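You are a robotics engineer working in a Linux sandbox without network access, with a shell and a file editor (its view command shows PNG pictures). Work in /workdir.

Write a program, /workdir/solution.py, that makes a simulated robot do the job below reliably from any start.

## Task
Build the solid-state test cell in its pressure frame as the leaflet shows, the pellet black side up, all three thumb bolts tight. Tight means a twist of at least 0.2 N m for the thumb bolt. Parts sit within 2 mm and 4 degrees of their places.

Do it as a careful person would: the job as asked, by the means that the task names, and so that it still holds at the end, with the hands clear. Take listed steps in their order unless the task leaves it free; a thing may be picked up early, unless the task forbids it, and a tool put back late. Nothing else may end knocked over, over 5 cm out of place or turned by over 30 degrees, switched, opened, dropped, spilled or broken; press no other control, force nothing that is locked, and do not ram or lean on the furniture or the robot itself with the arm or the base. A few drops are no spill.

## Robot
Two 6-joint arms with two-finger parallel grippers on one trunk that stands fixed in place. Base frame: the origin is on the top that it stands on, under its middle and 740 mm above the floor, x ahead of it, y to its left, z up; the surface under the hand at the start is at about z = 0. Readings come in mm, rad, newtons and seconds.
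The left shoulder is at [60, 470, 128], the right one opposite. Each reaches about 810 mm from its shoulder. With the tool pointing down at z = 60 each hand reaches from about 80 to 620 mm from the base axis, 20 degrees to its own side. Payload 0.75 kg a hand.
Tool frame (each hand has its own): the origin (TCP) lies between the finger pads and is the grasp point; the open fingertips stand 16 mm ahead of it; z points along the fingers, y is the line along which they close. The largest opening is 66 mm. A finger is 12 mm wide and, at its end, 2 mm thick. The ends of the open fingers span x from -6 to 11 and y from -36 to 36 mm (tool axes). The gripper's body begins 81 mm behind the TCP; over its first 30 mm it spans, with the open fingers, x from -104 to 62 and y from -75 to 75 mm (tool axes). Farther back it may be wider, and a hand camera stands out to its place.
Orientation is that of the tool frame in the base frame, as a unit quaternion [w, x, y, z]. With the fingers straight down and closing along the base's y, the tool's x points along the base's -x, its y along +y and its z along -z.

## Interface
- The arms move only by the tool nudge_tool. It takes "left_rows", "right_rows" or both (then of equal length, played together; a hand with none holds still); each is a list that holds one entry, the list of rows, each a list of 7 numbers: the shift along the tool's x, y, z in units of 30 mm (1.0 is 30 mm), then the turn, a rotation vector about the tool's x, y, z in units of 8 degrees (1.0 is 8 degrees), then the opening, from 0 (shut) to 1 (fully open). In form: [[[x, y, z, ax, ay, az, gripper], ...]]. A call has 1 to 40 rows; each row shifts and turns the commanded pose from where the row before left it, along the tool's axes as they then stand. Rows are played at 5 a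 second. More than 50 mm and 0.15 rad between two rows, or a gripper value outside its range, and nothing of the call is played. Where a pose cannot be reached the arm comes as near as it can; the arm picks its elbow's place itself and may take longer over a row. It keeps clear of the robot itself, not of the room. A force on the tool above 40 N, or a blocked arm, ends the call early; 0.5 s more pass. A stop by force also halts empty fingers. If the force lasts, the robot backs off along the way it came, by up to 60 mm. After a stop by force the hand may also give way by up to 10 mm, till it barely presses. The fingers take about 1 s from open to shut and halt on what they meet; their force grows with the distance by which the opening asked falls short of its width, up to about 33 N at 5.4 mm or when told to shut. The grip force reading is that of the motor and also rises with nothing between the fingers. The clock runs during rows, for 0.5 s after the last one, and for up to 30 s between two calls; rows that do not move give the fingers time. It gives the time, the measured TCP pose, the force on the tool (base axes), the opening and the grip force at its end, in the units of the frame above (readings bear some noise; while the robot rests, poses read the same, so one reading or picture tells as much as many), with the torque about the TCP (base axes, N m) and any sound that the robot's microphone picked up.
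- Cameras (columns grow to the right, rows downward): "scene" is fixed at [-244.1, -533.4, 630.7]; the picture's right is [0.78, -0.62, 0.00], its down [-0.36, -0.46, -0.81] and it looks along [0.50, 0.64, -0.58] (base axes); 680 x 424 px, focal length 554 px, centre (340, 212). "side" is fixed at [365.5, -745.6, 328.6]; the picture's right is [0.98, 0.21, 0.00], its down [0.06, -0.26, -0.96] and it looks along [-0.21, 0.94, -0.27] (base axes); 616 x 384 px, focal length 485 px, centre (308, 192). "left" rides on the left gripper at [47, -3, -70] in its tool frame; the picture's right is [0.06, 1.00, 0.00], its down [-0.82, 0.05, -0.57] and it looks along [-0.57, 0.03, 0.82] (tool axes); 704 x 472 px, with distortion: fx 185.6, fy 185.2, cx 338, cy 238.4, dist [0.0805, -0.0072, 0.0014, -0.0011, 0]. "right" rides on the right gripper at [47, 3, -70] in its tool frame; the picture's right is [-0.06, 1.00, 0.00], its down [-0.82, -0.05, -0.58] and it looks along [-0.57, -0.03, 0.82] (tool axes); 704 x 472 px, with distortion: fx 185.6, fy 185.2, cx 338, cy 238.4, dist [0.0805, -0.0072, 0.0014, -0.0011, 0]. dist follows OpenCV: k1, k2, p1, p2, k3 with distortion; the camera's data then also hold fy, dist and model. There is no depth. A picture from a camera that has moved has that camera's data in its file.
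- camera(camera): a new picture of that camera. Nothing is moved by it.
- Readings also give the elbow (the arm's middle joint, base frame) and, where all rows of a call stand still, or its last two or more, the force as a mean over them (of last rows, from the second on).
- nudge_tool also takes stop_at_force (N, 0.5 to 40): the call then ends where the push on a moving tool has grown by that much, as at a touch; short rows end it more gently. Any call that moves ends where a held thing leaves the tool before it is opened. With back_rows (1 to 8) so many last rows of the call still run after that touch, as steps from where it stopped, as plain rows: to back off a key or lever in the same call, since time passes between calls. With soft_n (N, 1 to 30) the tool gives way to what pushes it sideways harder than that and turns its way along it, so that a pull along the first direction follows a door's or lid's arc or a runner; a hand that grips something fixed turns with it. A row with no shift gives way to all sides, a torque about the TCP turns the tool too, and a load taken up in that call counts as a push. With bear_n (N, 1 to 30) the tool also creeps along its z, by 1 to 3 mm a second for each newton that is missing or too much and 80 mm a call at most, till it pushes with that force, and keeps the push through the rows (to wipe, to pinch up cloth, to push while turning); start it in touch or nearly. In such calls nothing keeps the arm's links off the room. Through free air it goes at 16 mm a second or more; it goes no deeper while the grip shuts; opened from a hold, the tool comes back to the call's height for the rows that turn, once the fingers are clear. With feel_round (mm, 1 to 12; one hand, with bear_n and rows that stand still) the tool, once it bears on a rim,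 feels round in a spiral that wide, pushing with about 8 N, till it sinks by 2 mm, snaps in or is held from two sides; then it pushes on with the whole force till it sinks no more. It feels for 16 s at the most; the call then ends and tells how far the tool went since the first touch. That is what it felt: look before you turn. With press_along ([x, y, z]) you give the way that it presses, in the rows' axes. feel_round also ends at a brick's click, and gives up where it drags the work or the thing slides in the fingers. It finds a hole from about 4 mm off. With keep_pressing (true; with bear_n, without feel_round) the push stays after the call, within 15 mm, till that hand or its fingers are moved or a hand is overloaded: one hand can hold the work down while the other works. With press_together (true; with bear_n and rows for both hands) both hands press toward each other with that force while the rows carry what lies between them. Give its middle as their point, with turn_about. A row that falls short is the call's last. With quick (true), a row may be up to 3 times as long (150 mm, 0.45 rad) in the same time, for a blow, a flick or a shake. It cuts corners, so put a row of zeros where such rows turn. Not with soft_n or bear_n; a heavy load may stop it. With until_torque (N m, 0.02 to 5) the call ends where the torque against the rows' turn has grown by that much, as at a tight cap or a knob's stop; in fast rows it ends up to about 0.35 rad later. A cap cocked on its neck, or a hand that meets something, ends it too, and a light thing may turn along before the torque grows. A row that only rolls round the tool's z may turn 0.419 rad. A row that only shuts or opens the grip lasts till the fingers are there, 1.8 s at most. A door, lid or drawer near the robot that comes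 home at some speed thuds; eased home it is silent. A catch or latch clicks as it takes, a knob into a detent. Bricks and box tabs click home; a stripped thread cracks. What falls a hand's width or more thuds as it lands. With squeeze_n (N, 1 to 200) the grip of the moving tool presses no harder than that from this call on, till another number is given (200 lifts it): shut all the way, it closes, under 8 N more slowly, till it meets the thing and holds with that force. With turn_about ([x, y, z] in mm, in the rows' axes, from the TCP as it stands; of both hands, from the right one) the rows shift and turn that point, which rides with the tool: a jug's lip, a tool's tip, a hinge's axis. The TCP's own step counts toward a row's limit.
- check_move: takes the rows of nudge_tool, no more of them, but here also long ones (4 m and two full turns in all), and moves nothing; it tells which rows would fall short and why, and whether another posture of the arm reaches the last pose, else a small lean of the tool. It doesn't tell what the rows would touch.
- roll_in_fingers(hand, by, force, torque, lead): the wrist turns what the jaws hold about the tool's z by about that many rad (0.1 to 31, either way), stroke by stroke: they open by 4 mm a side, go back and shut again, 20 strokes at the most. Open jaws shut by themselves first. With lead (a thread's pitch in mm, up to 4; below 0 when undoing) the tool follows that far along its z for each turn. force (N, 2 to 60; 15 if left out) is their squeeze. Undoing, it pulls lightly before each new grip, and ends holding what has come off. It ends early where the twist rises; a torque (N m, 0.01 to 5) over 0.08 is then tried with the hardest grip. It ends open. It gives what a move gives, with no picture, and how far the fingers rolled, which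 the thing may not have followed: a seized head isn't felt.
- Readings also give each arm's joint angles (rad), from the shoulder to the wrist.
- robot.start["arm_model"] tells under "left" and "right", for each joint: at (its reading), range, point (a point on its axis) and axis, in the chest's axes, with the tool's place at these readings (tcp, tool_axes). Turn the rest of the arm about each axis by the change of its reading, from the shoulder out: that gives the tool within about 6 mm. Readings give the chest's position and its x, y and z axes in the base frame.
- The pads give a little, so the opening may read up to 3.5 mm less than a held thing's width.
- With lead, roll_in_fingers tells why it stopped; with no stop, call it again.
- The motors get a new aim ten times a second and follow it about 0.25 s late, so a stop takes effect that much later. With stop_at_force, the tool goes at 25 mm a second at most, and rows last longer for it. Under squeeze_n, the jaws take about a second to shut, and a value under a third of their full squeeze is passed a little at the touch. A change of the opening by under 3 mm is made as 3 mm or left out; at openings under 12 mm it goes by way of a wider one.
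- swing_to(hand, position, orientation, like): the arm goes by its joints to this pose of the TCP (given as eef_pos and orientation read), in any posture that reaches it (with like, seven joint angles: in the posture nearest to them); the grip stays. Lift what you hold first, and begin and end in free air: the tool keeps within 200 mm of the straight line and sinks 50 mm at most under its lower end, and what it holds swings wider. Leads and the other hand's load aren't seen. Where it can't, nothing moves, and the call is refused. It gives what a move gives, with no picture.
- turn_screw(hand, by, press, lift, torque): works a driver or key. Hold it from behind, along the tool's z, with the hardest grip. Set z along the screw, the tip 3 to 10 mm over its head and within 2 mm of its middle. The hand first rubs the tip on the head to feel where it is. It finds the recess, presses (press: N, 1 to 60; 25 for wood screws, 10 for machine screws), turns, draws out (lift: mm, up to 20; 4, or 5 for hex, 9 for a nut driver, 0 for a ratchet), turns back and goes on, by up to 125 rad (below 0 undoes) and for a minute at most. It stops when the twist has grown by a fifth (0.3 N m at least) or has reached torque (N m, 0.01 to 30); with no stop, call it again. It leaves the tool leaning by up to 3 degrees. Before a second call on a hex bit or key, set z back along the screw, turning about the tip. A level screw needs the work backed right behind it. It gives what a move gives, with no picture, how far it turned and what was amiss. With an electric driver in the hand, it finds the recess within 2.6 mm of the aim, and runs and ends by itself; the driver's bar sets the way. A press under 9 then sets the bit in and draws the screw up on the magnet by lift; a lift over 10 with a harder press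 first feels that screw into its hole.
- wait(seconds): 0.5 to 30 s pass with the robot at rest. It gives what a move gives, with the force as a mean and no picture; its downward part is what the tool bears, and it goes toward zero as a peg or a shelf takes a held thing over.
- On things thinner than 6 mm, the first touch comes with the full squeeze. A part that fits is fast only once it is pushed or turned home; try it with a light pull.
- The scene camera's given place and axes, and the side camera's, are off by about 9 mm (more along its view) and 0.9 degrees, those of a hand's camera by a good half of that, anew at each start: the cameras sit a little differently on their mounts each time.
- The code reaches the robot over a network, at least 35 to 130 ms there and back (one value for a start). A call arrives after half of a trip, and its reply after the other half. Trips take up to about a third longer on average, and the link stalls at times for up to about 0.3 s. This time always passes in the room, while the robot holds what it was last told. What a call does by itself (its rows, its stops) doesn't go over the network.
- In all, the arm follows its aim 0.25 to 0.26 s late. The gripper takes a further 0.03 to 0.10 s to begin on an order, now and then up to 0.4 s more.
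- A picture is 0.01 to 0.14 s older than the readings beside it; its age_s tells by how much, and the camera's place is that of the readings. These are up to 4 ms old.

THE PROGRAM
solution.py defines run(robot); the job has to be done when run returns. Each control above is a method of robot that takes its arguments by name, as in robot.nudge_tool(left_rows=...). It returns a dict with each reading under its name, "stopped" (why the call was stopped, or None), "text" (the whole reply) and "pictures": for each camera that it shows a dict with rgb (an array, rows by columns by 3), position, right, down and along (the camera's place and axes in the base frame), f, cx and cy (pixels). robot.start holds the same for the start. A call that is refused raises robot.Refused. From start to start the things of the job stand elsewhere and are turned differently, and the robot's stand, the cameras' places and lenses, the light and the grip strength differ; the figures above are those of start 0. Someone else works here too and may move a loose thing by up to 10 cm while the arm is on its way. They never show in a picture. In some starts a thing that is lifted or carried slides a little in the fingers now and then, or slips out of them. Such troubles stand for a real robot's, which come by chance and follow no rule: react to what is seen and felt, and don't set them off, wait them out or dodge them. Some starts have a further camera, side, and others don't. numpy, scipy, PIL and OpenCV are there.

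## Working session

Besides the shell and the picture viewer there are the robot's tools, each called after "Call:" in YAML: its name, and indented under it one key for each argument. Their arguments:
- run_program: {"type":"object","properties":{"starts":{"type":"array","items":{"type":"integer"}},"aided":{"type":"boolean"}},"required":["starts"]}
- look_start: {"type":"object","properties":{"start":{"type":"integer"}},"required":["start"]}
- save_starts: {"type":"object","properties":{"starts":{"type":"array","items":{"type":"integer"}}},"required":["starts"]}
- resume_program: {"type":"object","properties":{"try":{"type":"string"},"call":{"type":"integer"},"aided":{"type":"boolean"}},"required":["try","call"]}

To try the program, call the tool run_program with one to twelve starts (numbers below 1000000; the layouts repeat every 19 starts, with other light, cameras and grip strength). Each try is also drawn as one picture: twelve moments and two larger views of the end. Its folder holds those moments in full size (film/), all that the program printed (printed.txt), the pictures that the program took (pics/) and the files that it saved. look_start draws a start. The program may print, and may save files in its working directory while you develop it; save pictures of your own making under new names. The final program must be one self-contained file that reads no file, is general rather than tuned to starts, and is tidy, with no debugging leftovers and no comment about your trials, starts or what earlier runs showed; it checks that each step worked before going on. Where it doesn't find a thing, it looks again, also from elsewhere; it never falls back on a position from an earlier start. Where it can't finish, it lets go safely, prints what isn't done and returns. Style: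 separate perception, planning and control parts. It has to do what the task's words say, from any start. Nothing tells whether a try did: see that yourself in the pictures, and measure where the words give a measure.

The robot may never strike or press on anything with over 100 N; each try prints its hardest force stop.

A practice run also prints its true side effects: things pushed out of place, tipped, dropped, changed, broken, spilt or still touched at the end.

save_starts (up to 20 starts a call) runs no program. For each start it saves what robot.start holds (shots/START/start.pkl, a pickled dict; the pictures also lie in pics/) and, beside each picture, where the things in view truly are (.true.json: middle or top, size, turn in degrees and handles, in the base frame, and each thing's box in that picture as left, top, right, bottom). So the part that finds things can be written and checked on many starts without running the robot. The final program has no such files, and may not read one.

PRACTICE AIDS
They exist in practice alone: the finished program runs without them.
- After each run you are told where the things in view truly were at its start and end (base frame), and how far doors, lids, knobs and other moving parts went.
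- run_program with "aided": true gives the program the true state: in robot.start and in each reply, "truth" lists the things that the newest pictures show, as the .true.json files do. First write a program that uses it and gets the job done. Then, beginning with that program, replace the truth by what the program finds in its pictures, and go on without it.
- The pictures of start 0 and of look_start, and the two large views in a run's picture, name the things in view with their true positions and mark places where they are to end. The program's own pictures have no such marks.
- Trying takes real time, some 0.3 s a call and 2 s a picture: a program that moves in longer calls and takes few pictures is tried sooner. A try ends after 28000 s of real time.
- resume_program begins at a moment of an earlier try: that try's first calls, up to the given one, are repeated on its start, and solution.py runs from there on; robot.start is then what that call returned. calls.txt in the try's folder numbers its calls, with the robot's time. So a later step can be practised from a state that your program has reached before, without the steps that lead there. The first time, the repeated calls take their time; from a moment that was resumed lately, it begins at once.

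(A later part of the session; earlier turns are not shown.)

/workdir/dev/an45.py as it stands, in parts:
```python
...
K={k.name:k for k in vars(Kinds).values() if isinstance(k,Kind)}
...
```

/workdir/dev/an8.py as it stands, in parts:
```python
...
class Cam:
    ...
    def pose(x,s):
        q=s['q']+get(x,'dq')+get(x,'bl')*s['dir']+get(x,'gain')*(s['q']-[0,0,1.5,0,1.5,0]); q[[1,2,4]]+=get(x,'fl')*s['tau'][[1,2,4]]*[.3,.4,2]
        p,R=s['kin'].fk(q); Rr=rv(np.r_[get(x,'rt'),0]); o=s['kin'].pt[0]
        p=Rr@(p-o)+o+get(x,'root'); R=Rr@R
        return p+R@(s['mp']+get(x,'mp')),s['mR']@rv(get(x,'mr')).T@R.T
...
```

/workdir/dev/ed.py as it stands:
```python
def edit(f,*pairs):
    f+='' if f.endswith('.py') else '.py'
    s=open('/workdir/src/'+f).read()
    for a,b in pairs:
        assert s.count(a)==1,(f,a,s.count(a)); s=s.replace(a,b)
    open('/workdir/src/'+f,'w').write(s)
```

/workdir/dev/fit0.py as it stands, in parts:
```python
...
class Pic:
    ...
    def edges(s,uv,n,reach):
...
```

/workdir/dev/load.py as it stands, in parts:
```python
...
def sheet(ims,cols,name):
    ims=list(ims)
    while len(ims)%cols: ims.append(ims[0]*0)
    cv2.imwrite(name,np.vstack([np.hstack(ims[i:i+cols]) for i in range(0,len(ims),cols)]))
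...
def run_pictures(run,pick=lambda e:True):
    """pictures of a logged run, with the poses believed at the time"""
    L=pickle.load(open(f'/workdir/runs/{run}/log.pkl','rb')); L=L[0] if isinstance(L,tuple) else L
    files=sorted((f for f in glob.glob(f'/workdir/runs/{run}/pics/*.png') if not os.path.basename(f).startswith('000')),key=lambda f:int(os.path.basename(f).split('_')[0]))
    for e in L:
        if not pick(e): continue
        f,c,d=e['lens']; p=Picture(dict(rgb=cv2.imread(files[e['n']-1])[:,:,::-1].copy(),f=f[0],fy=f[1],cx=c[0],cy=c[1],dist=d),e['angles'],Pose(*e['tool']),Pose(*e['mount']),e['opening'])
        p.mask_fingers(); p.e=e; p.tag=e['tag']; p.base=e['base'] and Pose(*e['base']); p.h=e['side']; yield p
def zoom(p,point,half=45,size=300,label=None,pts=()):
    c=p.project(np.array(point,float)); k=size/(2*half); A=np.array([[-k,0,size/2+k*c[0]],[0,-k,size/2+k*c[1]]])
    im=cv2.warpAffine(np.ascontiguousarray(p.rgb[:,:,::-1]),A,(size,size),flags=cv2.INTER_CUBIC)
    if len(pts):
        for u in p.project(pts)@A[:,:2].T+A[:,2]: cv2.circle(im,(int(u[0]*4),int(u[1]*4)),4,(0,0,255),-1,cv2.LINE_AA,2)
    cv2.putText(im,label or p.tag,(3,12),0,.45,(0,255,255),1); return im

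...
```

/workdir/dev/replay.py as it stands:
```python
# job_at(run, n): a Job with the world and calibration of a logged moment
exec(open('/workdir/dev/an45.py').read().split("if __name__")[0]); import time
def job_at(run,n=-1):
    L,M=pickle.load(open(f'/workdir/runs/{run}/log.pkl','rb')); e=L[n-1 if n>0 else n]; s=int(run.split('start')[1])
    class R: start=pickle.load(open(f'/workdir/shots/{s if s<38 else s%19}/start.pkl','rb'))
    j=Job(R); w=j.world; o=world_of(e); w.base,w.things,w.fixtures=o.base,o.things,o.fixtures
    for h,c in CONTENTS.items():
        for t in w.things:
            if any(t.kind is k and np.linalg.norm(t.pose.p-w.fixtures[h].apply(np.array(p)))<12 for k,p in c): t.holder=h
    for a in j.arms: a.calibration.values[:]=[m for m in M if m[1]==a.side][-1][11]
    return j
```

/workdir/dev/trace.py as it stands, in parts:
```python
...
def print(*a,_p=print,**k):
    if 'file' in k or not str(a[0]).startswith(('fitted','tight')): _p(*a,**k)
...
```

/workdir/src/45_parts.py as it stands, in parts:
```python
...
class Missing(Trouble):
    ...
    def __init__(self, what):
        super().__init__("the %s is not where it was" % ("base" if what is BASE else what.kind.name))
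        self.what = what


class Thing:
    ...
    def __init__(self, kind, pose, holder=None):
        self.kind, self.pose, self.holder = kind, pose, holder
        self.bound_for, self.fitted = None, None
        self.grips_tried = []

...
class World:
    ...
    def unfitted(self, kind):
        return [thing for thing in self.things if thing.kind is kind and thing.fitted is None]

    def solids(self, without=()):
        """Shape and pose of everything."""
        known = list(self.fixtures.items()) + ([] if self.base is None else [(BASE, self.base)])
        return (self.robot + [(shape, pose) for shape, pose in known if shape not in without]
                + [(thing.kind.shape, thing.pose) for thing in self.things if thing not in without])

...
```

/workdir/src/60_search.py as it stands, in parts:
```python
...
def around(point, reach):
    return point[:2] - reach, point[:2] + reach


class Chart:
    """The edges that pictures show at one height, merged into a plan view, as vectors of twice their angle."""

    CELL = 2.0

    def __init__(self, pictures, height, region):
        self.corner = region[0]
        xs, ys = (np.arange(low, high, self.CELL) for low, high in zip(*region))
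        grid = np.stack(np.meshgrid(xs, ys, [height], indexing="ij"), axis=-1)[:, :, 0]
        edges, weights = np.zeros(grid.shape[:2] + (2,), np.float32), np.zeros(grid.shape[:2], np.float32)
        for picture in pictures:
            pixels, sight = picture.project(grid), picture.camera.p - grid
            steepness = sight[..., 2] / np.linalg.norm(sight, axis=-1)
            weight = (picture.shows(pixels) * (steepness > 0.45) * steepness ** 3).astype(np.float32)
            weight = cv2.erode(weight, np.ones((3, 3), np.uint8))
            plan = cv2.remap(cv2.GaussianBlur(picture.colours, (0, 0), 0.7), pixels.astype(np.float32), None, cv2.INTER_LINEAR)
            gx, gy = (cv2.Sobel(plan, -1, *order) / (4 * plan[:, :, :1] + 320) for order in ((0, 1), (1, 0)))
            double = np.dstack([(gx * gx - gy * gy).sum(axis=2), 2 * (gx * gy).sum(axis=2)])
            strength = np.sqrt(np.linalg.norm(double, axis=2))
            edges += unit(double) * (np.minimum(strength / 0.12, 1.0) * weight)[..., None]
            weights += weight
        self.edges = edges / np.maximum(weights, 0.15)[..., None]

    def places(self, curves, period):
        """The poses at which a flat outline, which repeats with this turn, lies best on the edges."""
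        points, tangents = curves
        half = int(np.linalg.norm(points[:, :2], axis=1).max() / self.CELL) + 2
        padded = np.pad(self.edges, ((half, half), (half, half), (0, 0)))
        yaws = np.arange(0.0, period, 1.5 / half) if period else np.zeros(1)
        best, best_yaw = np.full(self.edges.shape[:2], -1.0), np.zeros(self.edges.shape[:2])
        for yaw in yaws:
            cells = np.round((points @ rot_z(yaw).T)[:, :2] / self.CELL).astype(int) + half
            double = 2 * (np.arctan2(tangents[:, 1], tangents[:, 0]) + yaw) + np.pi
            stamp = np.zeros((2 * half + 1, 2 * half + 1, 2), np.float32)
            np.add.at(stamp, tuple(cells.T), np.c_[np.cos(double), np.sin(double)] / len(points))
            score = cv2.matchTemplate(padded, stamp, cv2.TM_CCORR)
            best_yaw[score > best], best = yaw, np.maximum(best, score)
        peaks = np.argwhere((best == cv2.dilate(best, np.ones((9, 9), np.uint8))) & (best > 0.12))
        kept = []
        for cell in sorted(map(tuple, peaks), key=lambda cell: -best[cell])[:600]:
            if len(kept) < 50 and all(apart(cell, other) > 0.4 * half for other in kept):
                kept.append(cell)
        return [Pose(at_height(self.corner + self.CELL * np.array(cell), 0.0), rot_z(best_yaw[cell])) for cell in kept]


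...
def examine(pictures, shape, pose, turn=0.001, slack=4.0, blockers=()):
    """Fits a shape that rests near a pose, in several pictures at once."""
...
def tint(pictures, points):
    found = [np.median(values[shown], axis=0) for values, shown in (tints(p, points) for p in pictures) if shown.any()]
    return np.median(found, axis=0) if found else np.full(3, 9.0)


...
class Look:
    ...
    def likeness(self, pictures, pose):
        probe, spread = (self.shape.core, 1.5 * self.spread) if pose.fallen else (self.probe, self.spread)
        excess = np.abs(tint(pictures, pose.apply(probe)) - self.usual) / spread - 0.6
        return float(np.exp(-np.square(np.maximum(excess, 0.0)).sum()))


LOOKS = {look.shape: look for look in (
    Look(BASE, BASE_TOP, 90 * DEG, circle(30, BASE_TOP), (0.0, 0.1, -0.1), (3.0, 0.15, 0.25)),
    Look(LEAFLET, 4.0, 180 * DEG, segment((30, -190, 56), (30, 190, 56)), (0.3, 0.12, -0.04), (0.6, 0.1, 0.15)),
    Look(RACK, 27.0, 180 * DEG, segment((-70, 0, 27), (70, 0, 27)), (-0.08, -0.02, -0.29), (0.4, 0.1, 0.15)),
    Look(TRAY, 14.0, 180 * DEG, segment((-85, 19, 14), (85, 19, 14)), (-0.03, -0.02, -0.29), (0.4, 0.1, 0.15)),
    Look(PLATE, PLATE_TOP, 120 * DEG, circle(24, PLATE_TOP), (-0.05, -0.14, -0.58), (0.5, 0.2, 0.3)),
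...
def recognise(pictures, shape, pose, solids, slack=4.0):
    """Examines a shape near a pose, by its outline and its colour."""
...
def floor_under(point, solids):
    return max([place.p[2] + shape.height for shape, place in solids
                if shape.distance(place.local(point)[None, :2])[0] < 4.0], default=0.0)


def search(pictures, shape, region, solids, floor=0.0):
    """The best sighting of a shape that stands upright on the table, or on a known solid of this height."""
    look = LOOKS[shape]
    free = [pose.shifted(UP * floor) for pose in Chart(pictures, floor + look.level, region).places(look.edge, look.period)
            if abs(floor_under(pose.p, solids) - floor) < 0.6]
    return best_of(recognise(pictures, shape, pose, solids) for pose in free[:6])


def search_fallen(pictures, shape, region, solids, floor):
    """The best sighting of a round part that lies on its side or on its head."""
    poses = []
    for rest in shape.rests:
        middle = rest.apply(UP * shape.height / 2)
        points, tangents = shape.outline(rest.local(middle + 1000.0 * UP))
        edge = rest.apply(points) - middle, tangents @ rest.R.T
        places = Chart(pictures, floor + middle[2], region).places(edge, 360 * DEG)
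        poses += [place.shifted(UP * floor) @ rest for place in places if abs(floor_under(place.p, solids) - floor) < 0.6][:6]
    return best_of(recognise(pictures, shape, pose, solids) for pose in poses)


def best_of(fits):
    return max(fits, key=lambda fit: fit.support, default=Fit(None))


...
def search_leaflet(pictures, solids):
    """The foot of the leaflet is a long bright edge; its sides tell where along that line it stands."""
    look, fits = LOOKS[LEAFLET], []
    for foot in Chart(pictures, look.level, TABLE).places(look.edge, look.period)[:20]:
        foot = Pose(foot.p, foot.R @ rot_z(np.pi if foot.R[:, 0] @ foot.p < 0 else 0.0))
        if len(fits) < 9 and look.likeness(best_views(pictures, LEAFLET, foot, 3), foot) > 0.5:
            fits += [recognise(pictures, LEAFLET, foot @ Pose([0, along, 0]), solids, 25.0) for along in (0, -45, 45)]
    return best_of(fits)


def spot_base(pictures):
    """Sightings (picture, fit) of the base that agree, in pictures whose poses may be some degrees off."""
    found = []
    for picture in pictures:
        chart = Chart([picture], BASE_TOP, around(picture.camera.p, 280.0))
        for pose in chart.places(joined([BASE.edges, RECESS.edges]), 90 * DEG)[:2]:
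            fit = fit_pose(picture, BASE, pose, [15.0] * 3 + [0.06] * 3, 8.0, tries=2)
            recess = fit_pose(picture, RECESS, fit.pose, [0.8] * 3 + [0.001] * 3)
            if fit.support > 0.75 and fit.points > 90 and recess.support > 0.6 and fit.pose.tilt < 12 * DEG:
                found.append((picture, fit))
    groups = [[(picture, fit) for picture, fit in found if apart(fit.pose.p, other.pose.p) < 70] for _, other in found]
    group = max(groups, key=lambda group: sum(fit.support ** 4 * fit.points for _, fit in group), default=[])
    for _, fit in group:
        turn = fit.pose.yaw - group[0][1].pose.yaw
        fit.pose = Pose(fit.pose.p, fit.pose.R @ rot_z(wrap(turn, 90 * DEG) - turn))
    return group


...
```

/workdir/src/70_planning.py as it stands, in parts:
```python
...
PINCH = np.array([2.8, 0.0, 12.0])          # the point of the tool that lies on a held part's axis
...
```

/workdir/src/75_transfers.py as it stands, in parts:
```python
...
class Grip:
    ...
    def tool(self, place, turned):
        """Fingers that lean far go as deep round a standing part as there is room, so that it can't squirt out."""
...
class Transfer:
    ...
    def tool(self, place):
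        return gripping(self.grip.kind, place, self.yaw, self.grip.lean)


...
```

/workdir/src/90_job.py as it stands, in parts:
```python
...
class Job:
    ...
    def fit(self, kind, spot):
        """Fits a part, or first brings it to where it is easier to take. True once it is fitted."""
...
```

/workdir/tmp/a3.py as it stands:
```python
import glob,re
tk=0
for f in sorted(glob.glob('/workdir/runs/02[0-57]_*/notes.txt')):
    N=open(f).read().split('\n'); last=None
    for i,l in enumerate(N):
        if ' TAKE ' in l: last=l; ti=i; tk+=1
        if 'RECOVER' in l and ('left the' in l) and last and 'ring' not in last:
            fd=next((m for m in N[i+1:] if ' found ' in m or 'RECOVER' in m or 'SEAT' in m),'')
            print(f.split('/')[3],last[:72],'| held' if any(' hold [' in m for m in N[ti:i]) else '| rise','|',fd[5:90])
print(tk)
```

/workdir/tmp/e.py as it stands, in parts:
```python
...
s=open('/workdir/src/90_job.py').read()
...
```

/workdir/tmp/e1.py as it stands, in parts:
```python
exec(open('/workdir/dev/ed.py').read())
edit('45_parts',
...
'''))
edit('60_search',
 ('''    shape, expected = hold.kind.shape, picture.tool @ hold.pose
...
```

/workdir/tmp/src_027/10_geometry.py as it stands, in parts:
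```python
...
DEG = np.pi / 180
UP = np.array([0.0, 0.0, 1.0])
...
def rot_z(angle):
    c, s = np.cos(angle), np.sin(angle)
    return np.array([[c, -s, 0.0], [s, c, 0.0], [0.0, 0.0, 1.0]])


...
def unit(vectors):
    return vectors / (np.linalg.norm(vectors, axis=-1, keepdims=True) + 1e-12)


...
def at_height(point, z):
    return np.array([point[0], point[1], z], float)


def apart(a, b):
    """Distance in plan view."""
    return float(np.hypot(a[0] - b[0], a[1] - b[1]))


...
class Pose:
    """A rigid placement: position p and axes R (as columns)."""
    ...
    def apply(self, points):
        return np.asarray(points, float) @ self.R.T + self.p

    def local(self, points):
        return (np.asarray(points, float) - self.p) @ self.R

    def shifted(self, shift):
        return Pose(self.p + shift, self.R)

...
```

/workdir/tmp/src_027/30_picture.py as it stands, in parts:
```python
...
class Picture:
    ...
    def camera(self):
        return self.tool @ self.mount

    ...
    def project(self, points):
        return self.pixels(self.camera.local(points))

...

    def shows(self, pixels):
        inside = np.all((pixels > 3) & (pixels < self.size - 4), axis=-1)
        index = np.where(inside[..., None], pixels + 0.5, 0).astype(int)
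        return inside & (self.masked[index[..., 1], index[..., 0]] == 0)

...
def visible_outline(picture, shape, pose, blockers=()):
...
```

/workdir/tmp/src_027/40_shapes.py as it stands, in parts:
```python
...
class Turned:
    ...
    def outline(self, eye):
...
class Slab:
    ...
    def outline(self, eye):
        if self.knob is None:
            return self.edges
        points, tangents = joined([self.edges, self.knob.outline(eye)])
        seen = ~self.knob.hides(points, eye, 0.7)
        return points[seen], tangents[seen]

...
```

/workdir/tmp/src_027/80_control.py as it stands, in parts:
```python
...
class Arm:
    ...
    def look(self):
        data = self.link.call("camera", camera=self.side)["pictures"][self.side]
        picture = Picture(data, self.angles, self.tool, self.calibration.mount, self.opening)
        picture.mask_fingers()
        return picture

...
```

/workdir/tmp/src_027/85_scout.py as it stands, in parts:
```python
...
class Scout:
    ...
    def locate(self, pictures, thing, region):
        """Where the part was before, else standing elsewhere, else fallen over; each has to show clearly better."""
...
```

```bash
cd /workdir; cat > dev/lost.py <<'EOF'
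# offline benchmark of the search for lost parts
exec(open('/workdir/dev/replay.py').read())
CASES=[('026_start0',40,'spacer sleeve',(253,0,36),90),('026_start0',84,'spacer sleeve',(252,4,34),90),('026_start0',90,'brass piston',(319,594,12),180),
('026_start1',40,'spacer sleeve',(259,-288,46),0),('026_start1',46,'brass piston',(174,140,12),180),
('026_start2',40,'spacer sleeve',(229,-236,23),70),('026_start2',46,'brass piston',(340,-58,12),180),('026_start2',50,'brass piston',(300,-117,12),180),('026_start2',57,'brass piston',(327,-80,16),90),('026_start2',64,'brass piston',(328,-54,12),0),
('026_start3',46,'brass piston',(464,334,12),180),('026_start3',53,'brass piston',(402,375,16),90),('026_start3',60,'brass piston',(303,325,12),0),
('026_start5',40,'spacer sleeve',(388,-249,37),90),('026_start5',45,'spacer sleeve',(378,-252,37),90),('026_start5',51,'brass piston',(373,307,16),90),('026_start5',56,'brass piston',(373,307,16),90),('026_start5',95,'thumb bolt',(461,-262,25),70),
('026_start7',40,'spacer sleeve',(321,-155,7),90),('026_start7',53,'brass piston',(435,318,12),0),('027_start86',84,'brass piston',(479,215,16),90)]
def case(c):
    run,n,name,mid,tilt=c; j=job_at(run,n); w=j.world; kind=K[name]
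    P=[]
    for p in run_pictures(run,lambda e:n<=e['n']<n+3):
        if 'look_round' in p.tag: P.append(p)
    L=pickle.load(open(f'/workdir/runs/{run}/log.pkl','rb'))[0]
    held=[e for e in L[:n] if e['tag'].startswith('sight')][-1]; tp=Pose(*held['tool']).apply(PINCH)
    th=min(w.unfitted(kind),key=lambda t:apart(t.pose.p,tp))
    near=np.mean([p.camera.p+(p.tool.R@unit(np.array([-0.12,0,1.])))*231 for p in P],axis=0)
    return j,th,P,near
if __name__=='__main__':
  for i,c in enumerate(CASES):
    if len(sys.argv)>1 and str(i) not in sys.argv[1:]: continue
    j,th,P,near=case(c); t=time.time(); ok=j.scout.locate(P,th,around(near,150.)); mid=th.pose.apply(UP*th.kind.shape.height/2)
    print(i,c[:3],len(P),ok,mid,round(th.pose.tilt/DEG),'err',(mid-c[3]).round(),c[4],'%.1fs'%(time.time()-t),flush=True)
EOF
python3 dev/lost.py
```

```text
0 ('026_start0', 40, 'spacer sleeve') 3 True [254.37  -1.75  34.  ] 90 err [ 1. -2. -2.] 90 2.7s
1 ('026_start0', 84, 'spacer sleeve') 3 True [263.05 -57.46  72.5 ] 0 err [ 11. -61.  38.] 90 2.9s
2 ('026_start0', 90, 'brass piston') 3 True [317.6  594.61  12.  ] 180 err [-1.  1.  0.] 180 2.1s
3 ('026_start1', 40, 'spacer sleeve') 3 True [ 258.49 -288.37   45.5 ] 0 err [-1. -0. -0.] 0 0.6s
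4 ('026_start1', 46, 'brass piston') 3 True [172.13 140.79  12.  ] 180 err [-2.  1.  0.] 180 4.1s
5 ('026_start2', 40, 'spacer sleeve') 3 True [ 226.76 -236.24    7.  ] 90 err [ -2.  -0. -16.] 70 2.2s
6 ('026_start2', 46, 'brass piston') 3 True [341.94 -56.08  12.  ] 180 err [2. 2. 0.] 180 3.6s
7 ('026_start2', 50, 'brass piston') 3 True [ 302.64 -115.19   12.  ] 180 err [3. 2. 0.] 180 3.2s
8 ('026_start2', 57, 'brass piston') 3 True [330.1  -78.31  16.  ] 90 err [3. 2. 0.] 90 3.4s
9 ('026_start2', 64, 'brass piston') 3 True [330.06 -51.44  12.  ] 0 err [2. 3. 0.] 0 3.1s
10 ('026_start3', 46, 'brass piston') 3 True [465.22 332.99  12.  ] 180 err [ 1. -1.  0.] 180 2.5s
11 ('026_start3', 53, 'brass piston') 3 True [405.02 372.68  16.  ] 90 err [ 3. -2.  0.] 90 3.1s
12 ('026_start3', 60, 'brass piston') 3 True [305.15 323.41  12.  ] 0 err [ 2. -2.  0.] 0 0.0s
13 ('026_start5', 40, 'spacer sleeve') 3 True [ 396.31 -247.84   34.  ] 90 err [ 8.  1. -3.] 90 2.3s
14 ('026_start5', 45, 'spacer sleeve') 3 True [ 369.85 -241.14   72.5 ] 0 err [-8. 11. 36.] 90 2.5s
15 ('026_start5', 51, 'brass piston') 3 True [467.09 257.24  26.54] 52 err [ 94. -50.  11.] 90 3.4s
16 ('026_start5', 56, 'brass piston') 3 False [448.98 256.41  26.55] 52 err [ 76. -51.  11.] 90 3.2s
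17 ('026_start5', 95, 'thumb bolt') 3 False [ 422.14 -232.87   63.  ] 0 err [-39.  29.  38.] 70 3.7s
18 ('026_start7', 40, 'spacer sleeve') 3 True [ 324.63 -155.69    7.  ] 90 err [ 4. -1.  0.] 90 2.5s
19 ('026_start7', 53, 'brass piston') 3 True [441.66 317.22  12.  ] 0 err [ 7. -1.  0.] 0 2.8s
20 ('027_start86', 84, 'brass piston') 3 False [493.67 212.13  12.  ] 0 err [15. -3. -4.] 90 6.1s
```

```bash
cd /workdir; cat > tmp/b1.py <<'EOF'
__name__='x'; exec(open('/workdir/dev/lost.py').read())
ims=[]
for i in (15,16,20,17,14,1):
    c=CASES[i]; j,th,P,near=case(c)
    ims+=[zoom(p,c[3],40 if 'brass' in c[2] else 70,300,'%d #%d'%(i,p.e['n'])) for p in P]
sheet(ims,6,'/workdir/tmp/z.png')
EOF
python3 tmp/b1.py
```

```text
(no output)
```

View /workdir/tmp/z.png

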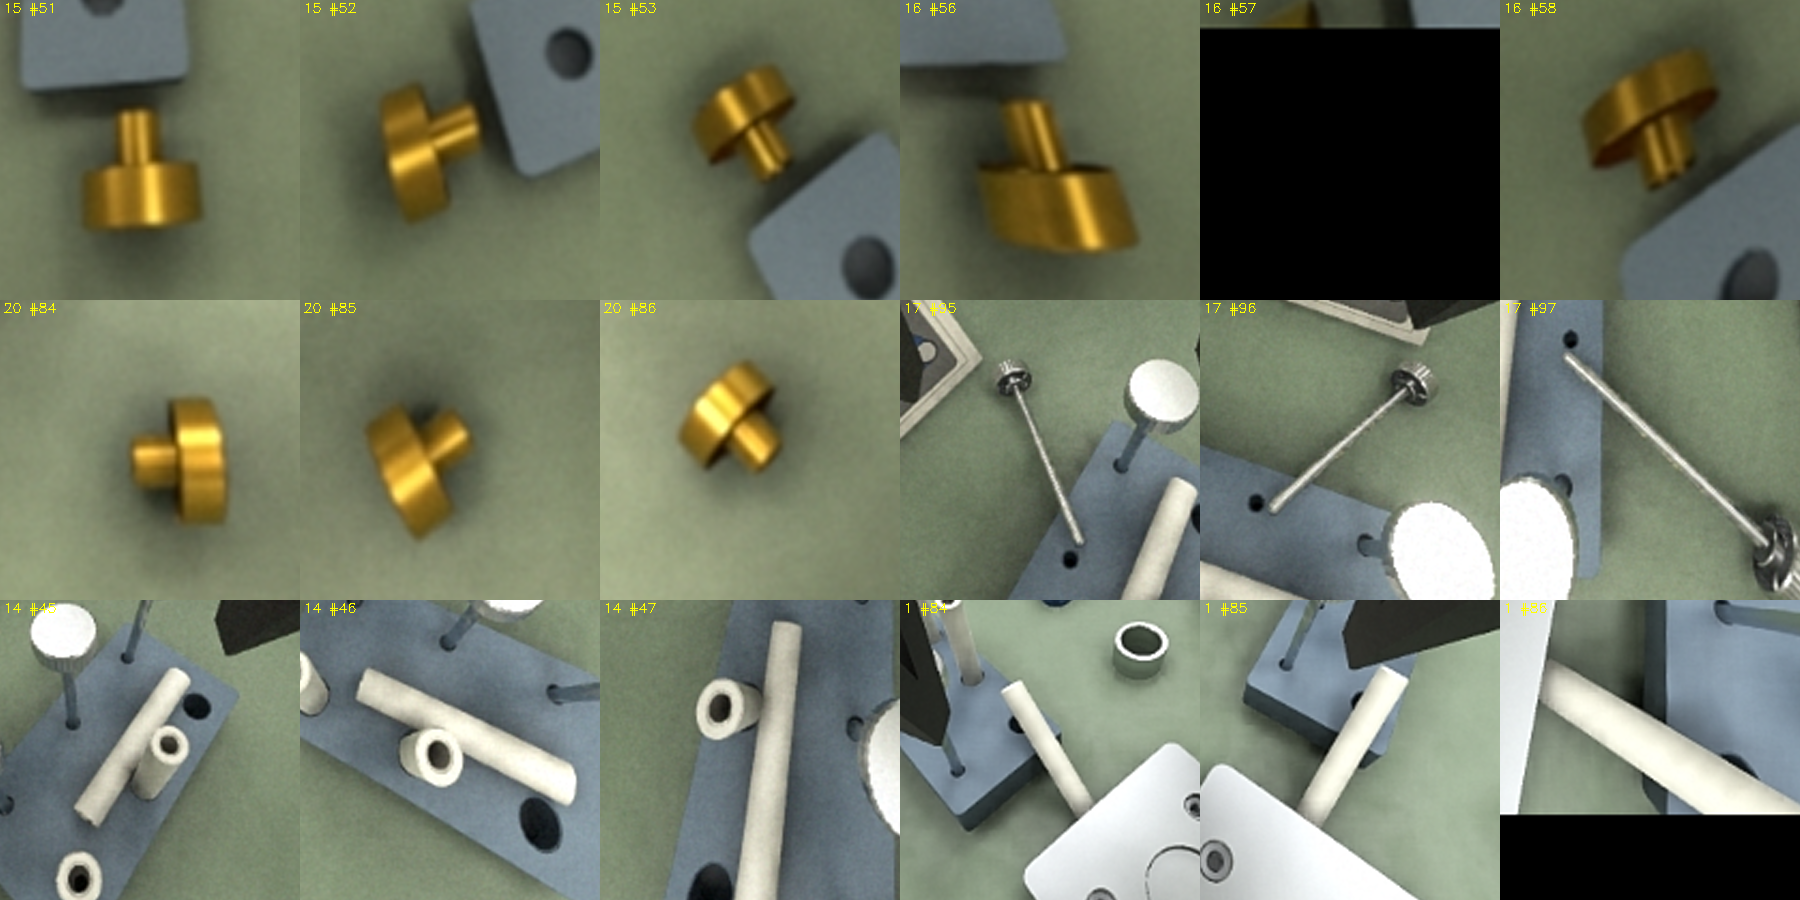

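```bash
cd /workdir; cat > tmp/e2.py <<'EOF'
exec(open('/workdir/dev/ed.py').read())
edit('30_picture',('''    def shows(self, pixels):''','''    def unexplained(self, solids, floor):
        """A mask without the known solids; of those that carry things at this height, only the outline is left out."""
        mask = 1 - self.masked
        for shape, pose in solids:
            pixels = self.project(pose.apply(shape.surface))
            pixels = pixels[np.all((pixels > -60) & (pixels < self.size + 60), axis=1)].astype(np.int32)
            if len(pixels) > 2:
                cv2.polylines(mask, [cv2.convexHull(pixels)], True, 0, 7)
                if abs(pose.p[2] + shape.height - floor) > 0.6:
                    cv2.fillConvexPoly(mask, cv2.convexHull(pixels), 0)
        return mask

    def shows(self, pixels):'''))
edit('60_search',('''    def __init__(self, pictures, height, region):
        self.corner = region[0]''','''    def __init__(self, pictures, height, region, solids=(), floor=0.0):
        self.corner, self.solids, self.floor = region[0], solids, floor'''),
('''            pixels, sight = picture.project(grid), picture.camera.p - grid
''','''            pixels, sight = picture.project(grid).astype(np.float32), picture.camera.p - grid
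            shown = picture.shows(pixels) * cv2.remap(picture.unexplained(solids, floor), pixels, None, cv2.INTER_NEAREST)
'''),
('''            weight = (picture.shows(pixels) * (steepness > 0.45) * steepness ** 3).astype(np.float32)
            weight = cv2.erode(weight, np.ones((3, 3), np.uint8))
''','''            weight = cv2.erode((shown * (steepness > 0.45) * steepness ** 3).astype(np.float32), np.ones((3, 3), np.uint8))
'''),
('''(0, 0), 0.7), pixels.astype(np.float32), None''','''(0, 0), 0.7), pixels, None'''),
('''    def places(self, curves, period):
        """The poses at which a flat outline, which repeats with this turn, lies best on the edges."""''',
'''    def places(self, curves, period, count):
        """The poses on the floor at which a flat outline, which repeats with this turn, lies best on the edges."""'''),
('''            if len(kept) < 50 and all(apart(cell, other) > 0.4 * half for other in kept):
                kept.append(cell)
        return [Pose(at_height(self.corner + self.CELL * np.array(cell), 0.0), rot_z(best_yaw[cell])) for cell in kept]
''','''            point = at_height(self.corner + self.CELL * np.array(cell), self.floor)
            if (len(kept) < count and all(apart(point, other.p) > 0.4 * half * self.CELL for other in kept)
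                    and abs(floor_under(point, self.solids) - self.floor) < 0.6):
                kept.append(Pose(point, rot_z(best_yaw[cell])))
        return kept
'''),
('''    free = [pose.shifted(UP * floor) for pose in Chart(pictures, floor + look.level, region).places(look.edge, look.period)
            if abs(floor_under(pose.p, solids) - floor) < 0.6]
    return best_of(recognise(pictures, shape, pose, solids) for pose in free[:6])
''','''    places = Chart(pictures, floor + look.level, region, solids, floor).places(look.edge, look.period, 6)
    return best_of(recognise(pictures, shape, pose, solids) for pose in places)
'''),
('''        places = Chart(pictures, floor + middle[2], region).places(edge, 360 * DEG)
        poses += [place.shifted(UP * floor) @ rest for place in places if abs(floor_under(place.p, solids) - floor) < 0.6][:6]
''','''        poses += [place @ rest for place in Chart(pictures, floor + middle[2], region, solids, floor).places(edge, 360 * DEG, 6)]
'''),
('''TABLE).places(look.edge, look.period)[:20]:''','''TABLE).places(look.edge, look.period, 20):'''),
('''90 * DEG)[:2]:''','''90 * DEG, 2):'''))
EOF
python3 tmp/e2.py; python3 dev/lost.py; python3 tmp/a3.py | tail -30
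```

```text
0 ('026_start0', 40, 'spacer sleeve') 3 True [254.36  -2.67  34.  ] 90 err [ 1. -3. -2.] 90 3.0s
1 ('026_start0', 84, 'spacer sleeve') 3 True [252.22  -2.14  34.  ] 90 err [ 0. -6.  0.] 90 2.7s
2 ('026_start0', 90, 'brass piston') 3 True [317.6  594.61  12.  ] 180 err [-1.  1.  0.] 180 2.2s
3 ('026_start1', 40, 'spacer sleeve') 3 True [ 258.49 -288.37   45.5 ] 0 err [-1. -0. -0.] 0 0.5s
4 ('026_start1', 46, 'brass piston') 3 True [172.13 140.79  12.  ] 180 err [-2.  1.  0.] 180 4.5s
5 ('026_start2', 40, 'spacer sleeve') 3 True [ 226.73 -235.95    7.  ] 90 err [ -2.   0. -16.] 70 2.5s
6 ('026_start2', 46, 'brass piston') 3 True [341.94 -56.08  12.  ] 180 err [2. 2. 0.] 180 3.8s
7 ('026_start2', 50, 'brass piston') 3 True [ 302.64 -115.19   12.  ] 180 err [3. 2. 0.] 180 3.6s
8 ('026_start2', 57, 'brass piston') 3 True [330.1  -78.31  16.  ] 90 err [3. 2. 0.] 90 3.7s
9 ('026_start2', 64, 'brass piston') 3 True [330.06 -51.44  12.  ] 0 err [2. 3. 0.] 0 3.2s
10 ('026_start3', 46, 'brass piston') 3 True [465.22 332.99  12.  ] 180 err [ 1. -1.  0.] 180 3.0s
11 ('026_start3', 53, 'brass piston') 3 True [405.02 372.68  16.  ] 90 err [ 3. -2.  0.] 90 3.3s
12 ('026_start3', 60, 'brass piston') 3 True [305.15 323.41  12.  ] 0 err [ 2. -2.  0.] 0 0.1s
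13 ('026_start5', 40, 'spacer sleeve') 3 True [ 396.31 -247.84   34.  ] 90 err [ 8.  1. -3.] 90 2.8s
14 ('026_start5', 45, 'spacer sleeve') 3 True [ 387.09 -250.88   34.  ] 90 err [ 9.  1. -3.] 90 2.9s
15 ('026_start5', 51, 'brass piston') 3 False [365.47 354.17  12.  ] 0 err [-8. 47. -4.] 90 3.2s
16 ('026_start5', 56, 'brass piston') 3 False [448.98 256.41  26.55] 52 err [ 76. -51.  11.] 90 3.3s
17 ('026_start5', 95, 'thumb bolt') 3 False [ 422.14 -232.87   63.  ] 0 err [-39.  29.  38.] 70 3.7s
18 ('026_start7', 40, 'spacer sleeve') 3 True [ 324.63 -155.69    7.  ] 90 err [ 4. -1.  0.] 90 2.6s
19 ('026_start7', 53, 'brass piston') 3 True [441.66 317.22  12.  ] 0 err [ 7. -1.  0.] 0 3.2s
20 ('027_start86', 84, 'brass piston') 3 False [493.67 212.13  12.  ] 0 err [15. -3. -4.] 90 6.2s
023_start39  673 TAKE pellet left 8 [294.92, 161.94, 22.0] to [186.2, -66.64, 65.0] | held | found pellet [209.89, -37.9, 21.0] from [191.97, -59.61, 22.14]
023_start41  233 TAKE steel piston left 0 [212.92, 311.98, 0.0] to [227.84, 4.33, 27 | held | found steel piston [242.79, 209.78, 0.0] from [248.69, 150.3, 0.88]
023_start41  936 TAKE brass piston left 0 [529.87, 303.1, 0.0] to [227.3, 4.31, 71.0 | rise | found brass piston [532.78, 300.7, 2.44] from [532.96, 303.11, 2.44]
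023_start50 1050 TAKE thumb bolt right 20 [350.98, -141.37, 3.5] to [184.56, 73.25,  | held | RECOVER the left arm was stopped: stopped (left hand): the held thing left the tool; 
023_start50 1050 TAKE thumb bolt right 20 [350.98, -141.37, 3.5] to [184.56, 73.25,  | held | 
025_start58  504 TAKE pellet left 8 [294.05, 163.21, 22.0] to [186.7, -65.04, 65.0] | held | found pellet [185.87, -64.03, 81.0] from [189.1, -63.86, 22.0]
025_start62  450 TAKE pellet left 0 [372.37, 216.9, 22.0] to [277.99, -30.31, 65.0] | rise | found pellet [373.47, 216.16, 22.0] from [371.71, 217.59, 22.0]
025_start62  506 TAKE pellet left 0 [373.47, 216.16, 22.0] to [277.99, -30.31, 65.0] | rise | found pellet [373.64, 217.38, 22.0] from [373.19, 216.99, 22.0]
025_start62  551 TAKE pellet left 0 [373.64, 217.38, 22.0] to [277.99, -30.31, 65.0] | held | found pellet [278.35, -31.16, 81.0] from [276.93, -29.01, 22.0]
025_start64  826 TAKE pressure plate right 0 [248.18, -307.71, 0.0] to [286.18, 15.2 | held | found pressure plate [250.97, -312.04, 0.0] from [250.33, -301.48, 0.0]
025_start64  864 TAKE pressure plate right 0 [250.97, -312.04, 0.0] to [286.18, 15.2 | held | found pressure plate [249.34, -310.34, 0.0] from [249.55, -313.35, 0.0]
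025_start68  421 TAKE steel jacket left 65 [-63.89, 171.28, 0.0] to [130.0, 275.0, 0 | rise | found steel jacket [-61.59, 176.91, 0.0] from [-64.4, 169.61, 0.0]
025_start72  989 TAKE thumb bolt right 20 [282.07, -244.1, 3.5] to [278.91, 56.55, 1 | rise | found thumb bolt [276.75, -239.29, 3.5] from [281.42, -242.24, 3.5]
025_start75  235 TAKE steel piston left 0 [195.54, 225.95, 0.0] to [297.63, -35.66,  | held | found steel piston [210.81, 202.68, 0.0] from [233.2, 141.17, 0.0]
027_start80  497 TAKE pellet left 8 [279.16, 128.65, 22.0] 0 | held | found pellet [281.44, 128.92, 22.0] tilt 0.0 yaw -92.37 middle [281.44, 128.92, 25.0]
027_start80 1207 TAKE thumb bolt right 0 [277.59, -238.35, 3.5] 0 | rise | found thumb bolt [275.06, -241.18, 3.5] tilt 0.07 yaw -100.13 middle [275.01, -241.13
027_start86  556 TAKE brass piston left 4 [495.08, 215.01, 0.0] 0 | rise | RECOVER the brass piston can't be found
548
```

```bash
cd /workdir; cat > tmp/b2.py <<'EOF'
__name__='x'; exec(open('/workdir/dev/lost.py').read())
ims=[]
for i in (15,16,20,8,11):
    c=CASES[i]; j,th,P,near=case(c); shape=th.kind.shape; solids=j.world.solids([th]); print(i,near)
    rest=[r for r in shape.rests if abs(r.tilt-90*DEG)<.1][0]
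    middle = rest.apply(UP * shape.height / 2)
    points, tangents = shape.outline(rest.local(middle + 1000.0 * UP))
    edge = rest.apply(points) - middle, tangents @ rest.R.T
    ch=Chart(P, middle[2], around(near,150.),solids,0.); places=ch.places(edge, 360 * DEG,6)
    print([(p.p[:2].round().tolist(),round(p.yaw/DEG)) for p in places])
    pose=min(places,key=lambda p:apart(p.p,c[3]))@rest
    f=recognise(P,shape,pose,solids); print(f.support,'like',LOOKS[shape].likeness(P,f.pose),[tint([p],f.pose.apply(shape.core)) for p in P],examine(P,shape,pose,.05).support,f.pose.p)
    ims+=[cv2.resize(cv2.cvtColor((np.linalg.norm(ch.edges,axis=2)*255).astype(np.uint8),cv2.COLOR_GRAY2BGR),(300,300))]
    ims+=[zoom(p,c[3],40,300,'%d #%d'%(i,p.e['n']),visible_outline(p,shape,f.pose)[0]) for p in P]
sheet(ims,4,'/workdir/tmp/z.png')
EOF
python3 tmp/b2.py
```

```text
15 [375.   292.07  20.41]
[([369.0, 304.0], 164), ([383.0, 316.0], 180), ([383.0, 304.0], -172), ([381.0, 336.0], -94), ([509.0, 160.0], 117), ([317.0, 178.0], 8)]
0.44924397939127997 like 1.0 [array([-0.34,  0.31,  0.8 ]), array([-0.5 ,  0.26,  0.73]), array([-0.47,  0.27,  0.7 ])] 0.4540197573964274 [381.28 302.77  16.  ]
16 [458.04 254.12  20.73]
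[([554.0, 162.0], -87), ([408.0, 142.0], 172), ([410.0, 156.0], 172), ([398.0, 156.0], -8), ([396.0, 138.0], -8), ([412.0, 170.0], 172)]
0.094790947039766 like 0.7364267972581106 [array([-0.18,  0.02, -0.02]), array([-0.12,  0.01, -0.01]), array([9., 9., 9.])] 0.12871915820629687 [419.9  165.03  16.  ]
20 [493.49 213.21  21.05]
[([505.0, 149.0], -87), ([475.0, 211.0], -102), ([465.0, 213.0], 78), ([467.0, 225.0], -94), ([585.0, 155.0], -87), ([597.0, 155.0], -87)]
0.3776101437707655 like 1.0 [array([-0.46,  0.22,  0.6 ]), array([-0.36,  0.28,  0.72]), array([-0.51,  0.22,  0.83])] 0.3776101437707655 [479.18 223.33  16.  ]
8 [331.25 -75.45  20.38]
[([437.0, 57.0], 0), ([439.0, 31.0], 0), ([443.0, -29.0], 8), ([335.0, -73.0], -94), ([441.0, -1.0], 8), ([449.0, 57.0], 180)]
0.5302895490197681 like 1.0 [array([-0.56,  0.28,  0.97]), array([-0.4 ,  0.31,  1.  ]), array([-0.34,  0.31,  0.96])] 0.5302895490197681 [336.31 -62.86  16.  ]
11 [405.72 374.89  19.66]
[([406.0, 377.0], -1), ([384.0, 335.0], -94), ([420.0, 373.0], 0), ([404.0, 243.0], -8), ([416.0, 241.0], 172), ([386.0, 323.0], -94)]
0.8316672026725003 like 1.0 [array([-0.41,  0.32,  1.08]), array([-0.46,  0.31,  1.07]), array([-0.34,  0.34,  1.04])] 0.8316672026725003 [393.02 372.77  16.  ]
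```

View /workdir/tmp/z.png

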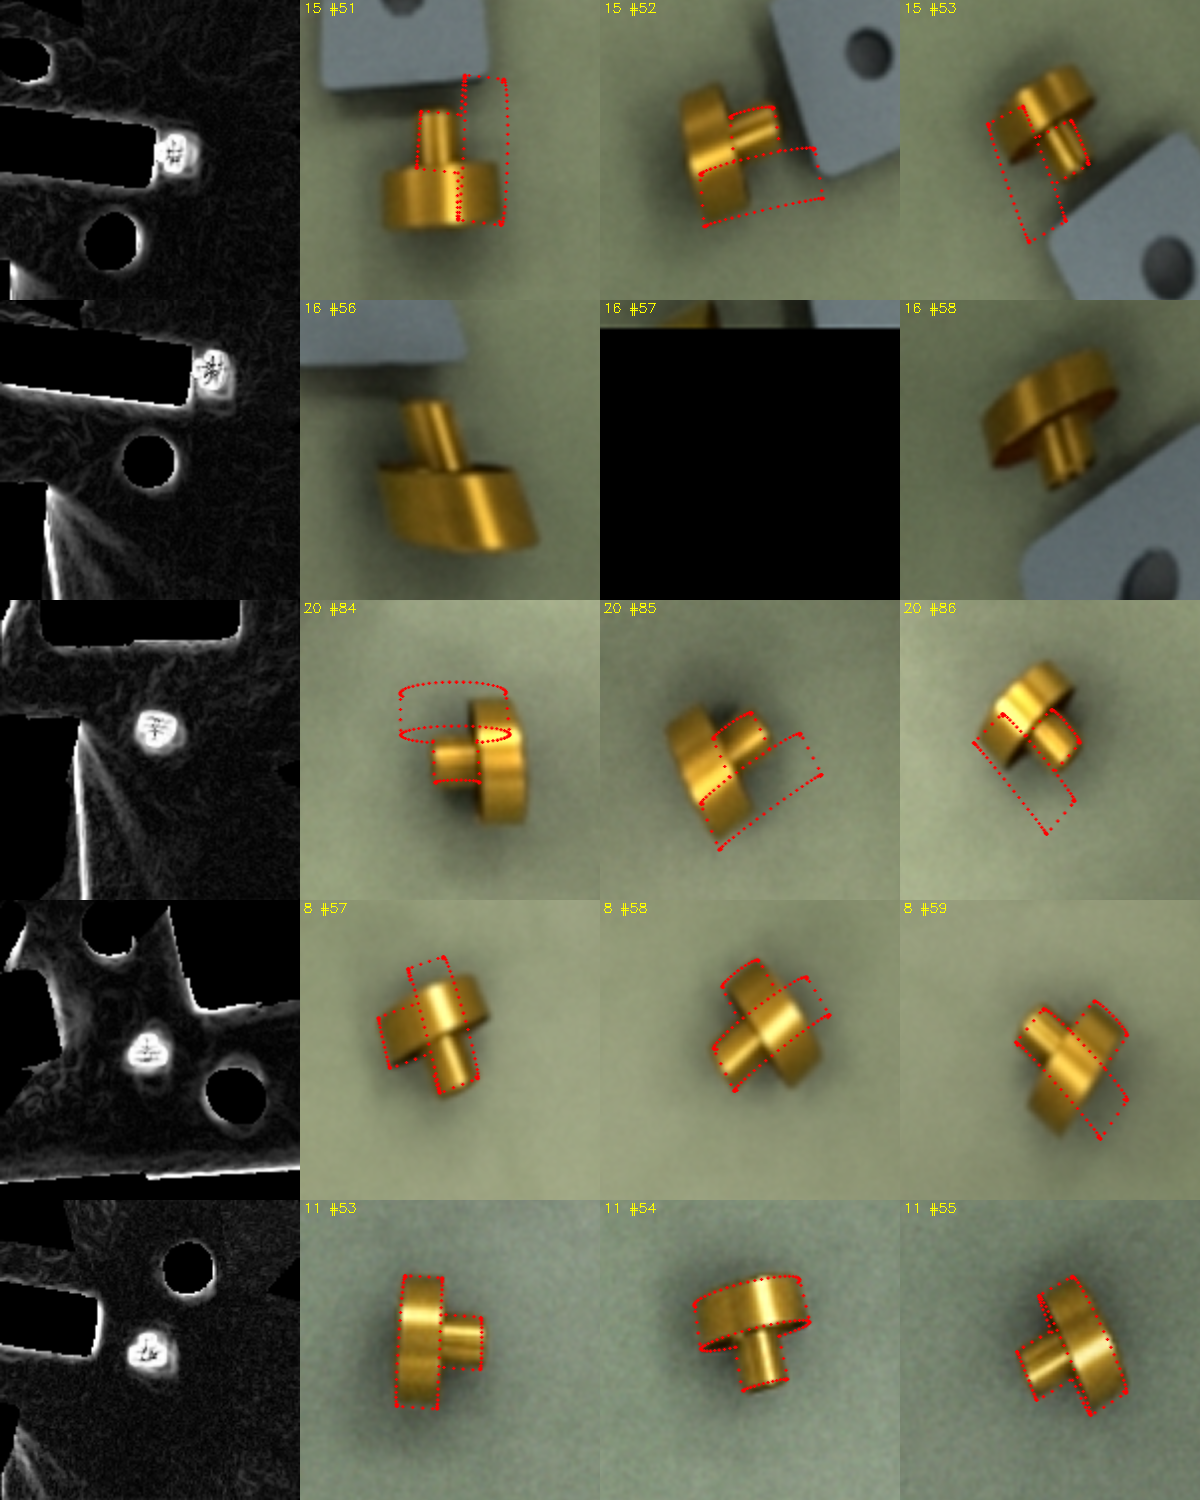

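```bash
cd /workdir; cat > tmp/e3.py <<'EOF'
exec(open('/workdir/dev/ed.py').read())
edit('30_picture',('True, 0, 7)','True, 0, 9)'))
edit('60_search',('''    """The edges that pictures show at one height, merged into a plan view, as vectors of twice their angle."""''',
'''    """The edges that pictures show at one height, beside the known solids, merged into a plan view.

    An edge is a vector of twice its angle. Things are looked for on the floor: the table or a solid's top."""'''),
('''        edges, weights = np.zeros(grid.shape[:2] + (2,), np.float32), np.zeros(grid.shape[:2], np.float32)
''','''        edges, weights = np.zeros(grid.shape[:2] + (3,), np.float32), np.zeros(grid.shape[:2], np.float32)
'''),
('''            edges += unit(double) * (np.minimum(strength / 0.12, 1.0) * weight)[..., None]
            weights += weight
        self.edges = edges / np.maximum(weights, 0.15)[..., None]
''','''            edges += np.dstack([unit(double), strength > 0.05]) * (np.minimum(strength / 0.12, 1.0) * weight)[..., None]
            weights += weight
        edges /= np.maximum(weights, 0.15)[..., None]
        self.edges, self.strength = edges[:, :, :2], edges[:, :, 2]
'''),
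('''        peaks = np.argwhere((best == cv2.dilate(best, np.ones((9, 9), np.uint8))) & (best > 0.12))
        kept = []
        for cell in sorted(map(tuple, peaks), key=lambda cell: -best[cell])[:600]:
''','''        return self.peaks(best, best_yaw, 0.4 * half * self.CELL, count)

    def spots(self, radius, count):
        """The places on the floor where edges of any direction crowd within a radius."""
        disc = cv2.getStructuringElement(cv2.MORPH_ELLIPSE, (2 * int(radius / self.CELL) + 1,) * 2)
        crowding = cv2.filter2D(self.strength, -1, disc / disc.sum())
        return self.peaks(crowding, 0.0 * crowding, radius, count)

    def peaks(self, scores, yaws, spacing, count):
        peaks = np.argwhere((scores == cv2.dilate(scores, np.ones((9, 9), np.uint8))) & (scores > 0.12))
        kept = []
        for cell in sorted(map(tuple, peaks), key=lambda cell: -scores[cell])[:600]:
'''),
('all(apart(point, other.p) > 0.4 * half * self.CELL for other in kept)','all(apart(point, other.p) > spacing for other in kept)'),
('kept.append(Pose(point, rot_z(best_yaw[cell])))','kept.append(Pose(point, rot_z(yaws[cell])))'),
('''        points, tangents = shape.outline(rest.local(middle + 1000.0 * UP))
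        edge = rest.apply(points) - middle, tangents @ rest.R.T
        poses += [place @ rest for place in Chart(pictures, floor + middle[2], region, solids, floor).places(edge, 360 * DEG, 6)]
    return best_of(recognise(pictures, shape, pose, solids) for pose in poses)
''','''        chart = Chart(pictures, floor + middle[2], region, solids, floor)
        if shape.height > 4 * shape.radius:
            points, tangents = shape.outline(rest.local(middle + 1000.0 * UP))
            poses += [place @ rest for place in chart.places((rest.apply(points) - middle, tangents @ rest.R.T), 360 * DEG, 6)]
        else:
            yaws = np.arange(0, 360, 20 if rest.tilt < 170 * DEG else 360) * DEG
            poses += [Pose(spot.p, rot_z(yaw)) @ rest for spot in chart.spots(shape.radius + 4, 2) for yaw in yaws]
    rough = sorted((recognise(pictures, shape, pose, solids, 8.0) for pose in poses), key=lambda fit: -fit.support)
    return best_of(recognise(pictures, shape, fit.pose, solids) for fit in rough[:4])
'''))
EOF
python3 tmp/e3.py; cat > tmp/b3.py <<'EOF'
__name__='x'; exec(open('/workdir/dev/lost.py').read())
_s,_f=search,search_fallen
def rep(f,tag):
    def g(p,shape,region,solids,floor=0.):
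        r=f(p,shape,region,solids,floor)
        if r.support>.3: OUT.append('%s%d:%.2f@%s/%d'%(tag,floor,r.support,r.pose.apply(UP*shape.height/2)[:2].round().astype(int),round(r.pose.tilt/DEG)))
        return r
    return g
search,search_fallen=rep(_s,'U'),rep(_f,'F')
for i,c in enumerate(CASES):
    if len(sys.argv)>1 and str(i) not in sys.argv[1:]: continue
    OUT=[]; j,th,P,near=case(c); t=time.time(); ok=j.scout.locate(P,th,around(near,150.)); mid=th.pose.apply(UP*th.kind.shape.height/2)
    print(i,c[2],ok,round(th.pose.tilt/DEG),c[4],'err',(mid-c[3]).round(),'%.1fs'%(time.time()-t),*OUT,flush=True)
EOF
python3 tmp/b3.py
```

```text
0 spacer sleeve True 90 90 err [ 1. -2. -2.] 3.6s F0:0.32@[200  37]/90 F27:0.78@[254  -2]/90 F14:0.37@[339 186]/90
1 spacer sleeve True 90 90 err [ 1. -3.  0.] 3.3s U21:0.44@[284  84]/0 F0:0.37@[310 -34]/90 F27:0.66@[253   1]/90
2 brass piston True 180 180 err [-1.  1.  0.] 2.2s F0:0.87@[318 595]/180
3 spacer sleeve True 0 0 err [-1. -0. -0.] 0.4s U0:0.97@[ 258 -288]/0
4 brass piston True 180 180 err [-2.  1.  0.] 7.4s F0:0.73@[172 141]/180 F14:0.43@[185  60]/52
5 spacer sleeve True 90 70 err [ -2.  -0. -16.] 2.4s F0:0.63@[ 227 -236]/90
6 brass piston True 180 180 err [2. 2. 0.] 5.9s F0:0.83@[342 -56]/180 F21:0.35@[184  69]/52
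7 brass piston True 180 180 err [3. 2. 0.] 5.6s F0:0.85@[ 303 -115]/180
8 brass piston True 90 90 err [3. 2. 0.] 5.4s U0:0.43@[334 -79]/0 F0:0.78@[330 -78]/90
9 brass piston True 0 0 err [2. 3. 0.] 5.4s U0:0.80@[330 -51]/0 F0:0.64@[330 -51]/180
10 brass piston True 180 180 err [ 1. -1.  0.] 3.6s F0:0.83@[465 333]/180
11 brass piston True 90 90 err [ 3. -2.  0.] 6.1s U0:0.46@[409 373]/0 F0:0.83@[405 373]/90
12 brass piston True 0 0 err [ 2. -2.  0.] 0.0s
13 spacer sleeve True 90 90 err [ 8.  1. -3.] 3.2s F0:0.34@[342 -45]/90 F27:0.97@[ 396 -248]/90 F21:0.53@[305 -86]/90
14 spacer sleeve True 90 90 err [ 9.  1. -3.] 3.3s U27:0.52@[ 370 -240]/0 F0:0.60@[ 360 -250]/90 F27:0.90@[ 387 -251]/90 F21:0.56@[306 -85]/90
15 brass piston True 90 90 err [4. 3. 0.] 5.8s U0:0.35@[377 312]/0 F0:0.71@[377 310]/90 F14:0.55@[467 257]/52
16 brass piston True 90 90 err [4. 3. 0.] 6.3s U0:0.35@[379 313]/0 F0:0.70@[377 310]/90
17 thumb bolt True 85 70 err [  9.   1. -17.] 4.3s U27:0.37@[ 423 -278]/0 F0:0.57@[ 470 -261]/85 F27:0.53@[ 434 -229]/85
18 spacer sleeve True 90 90 err [ 4. -1.  0.] 3.2s U0:0.35@[ 316 -155]/0 F0:0.95@[ 325 -156]/90 F27:0.44@[ 416 -176]/90 F21:0.43@[318 -35]/90
19 brass piston True 52 0 err [4. 0. 1.] 5.5s U0:0.52@[442 317]/0 F0:0.76@[439 318]/52
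20 brass piston True 90 90 err [-6.  4.  0.] 5.7s U0:0.48@[469 219]/0 F0:0.78@[473 219]/90
```

```bash
cd /workdir; cat > tmp/b1.py <<'EOF'
__name__='x'; exec(open('/workdir/dev/lost.py').read())
ims=[]
for i in (19,20):
    c=CASES[i]; j,th,P,near=case(c); j.scout.locate(P,th,around(near,150.))
    ims+=[zoom(p,c[3],40,300,'%d #%d'%(i,p.e['n']),visible_outline(p,th.kind.shape,th.pose)[0]) for p in P]
c=CASES[15]; j,th,P,near=case(c); f=search_fallen(P,th.kind.shape,around(near,150.),j.world.solids([th]),14.)
ims+=[zoom(p,f.pose.p,50,300,'#%d'%(p.e['n']),visible_outline(p,th.kind.shape,f.pose)[0]) for p in P]
print([(s.radius,s.height,p.p) for s,p in j.world.solids([th]) if apart(p.p,f.pose.p)<120])
c=CASES[14]; j,th,P,near=case(c); f=search_fallen(P,th.kind.shape,around(near,150.),j.world.solids([th]),21.)
ims+=[zoom(p,f.pose.p,80,300,'#%d'%(p.e['n']),visible_outline(p,th.kind.shape,f.pose)[0]) for p in P]
sheet(ims,6,'/workdir/tmp/z.png')
EOF
python3 tmp/b1.py
```

```text
[(6.5, 6, array([372.37, 216.93,  22.  ])), (20, 14, array([469.01, 251.93,   0.  ]))]
```

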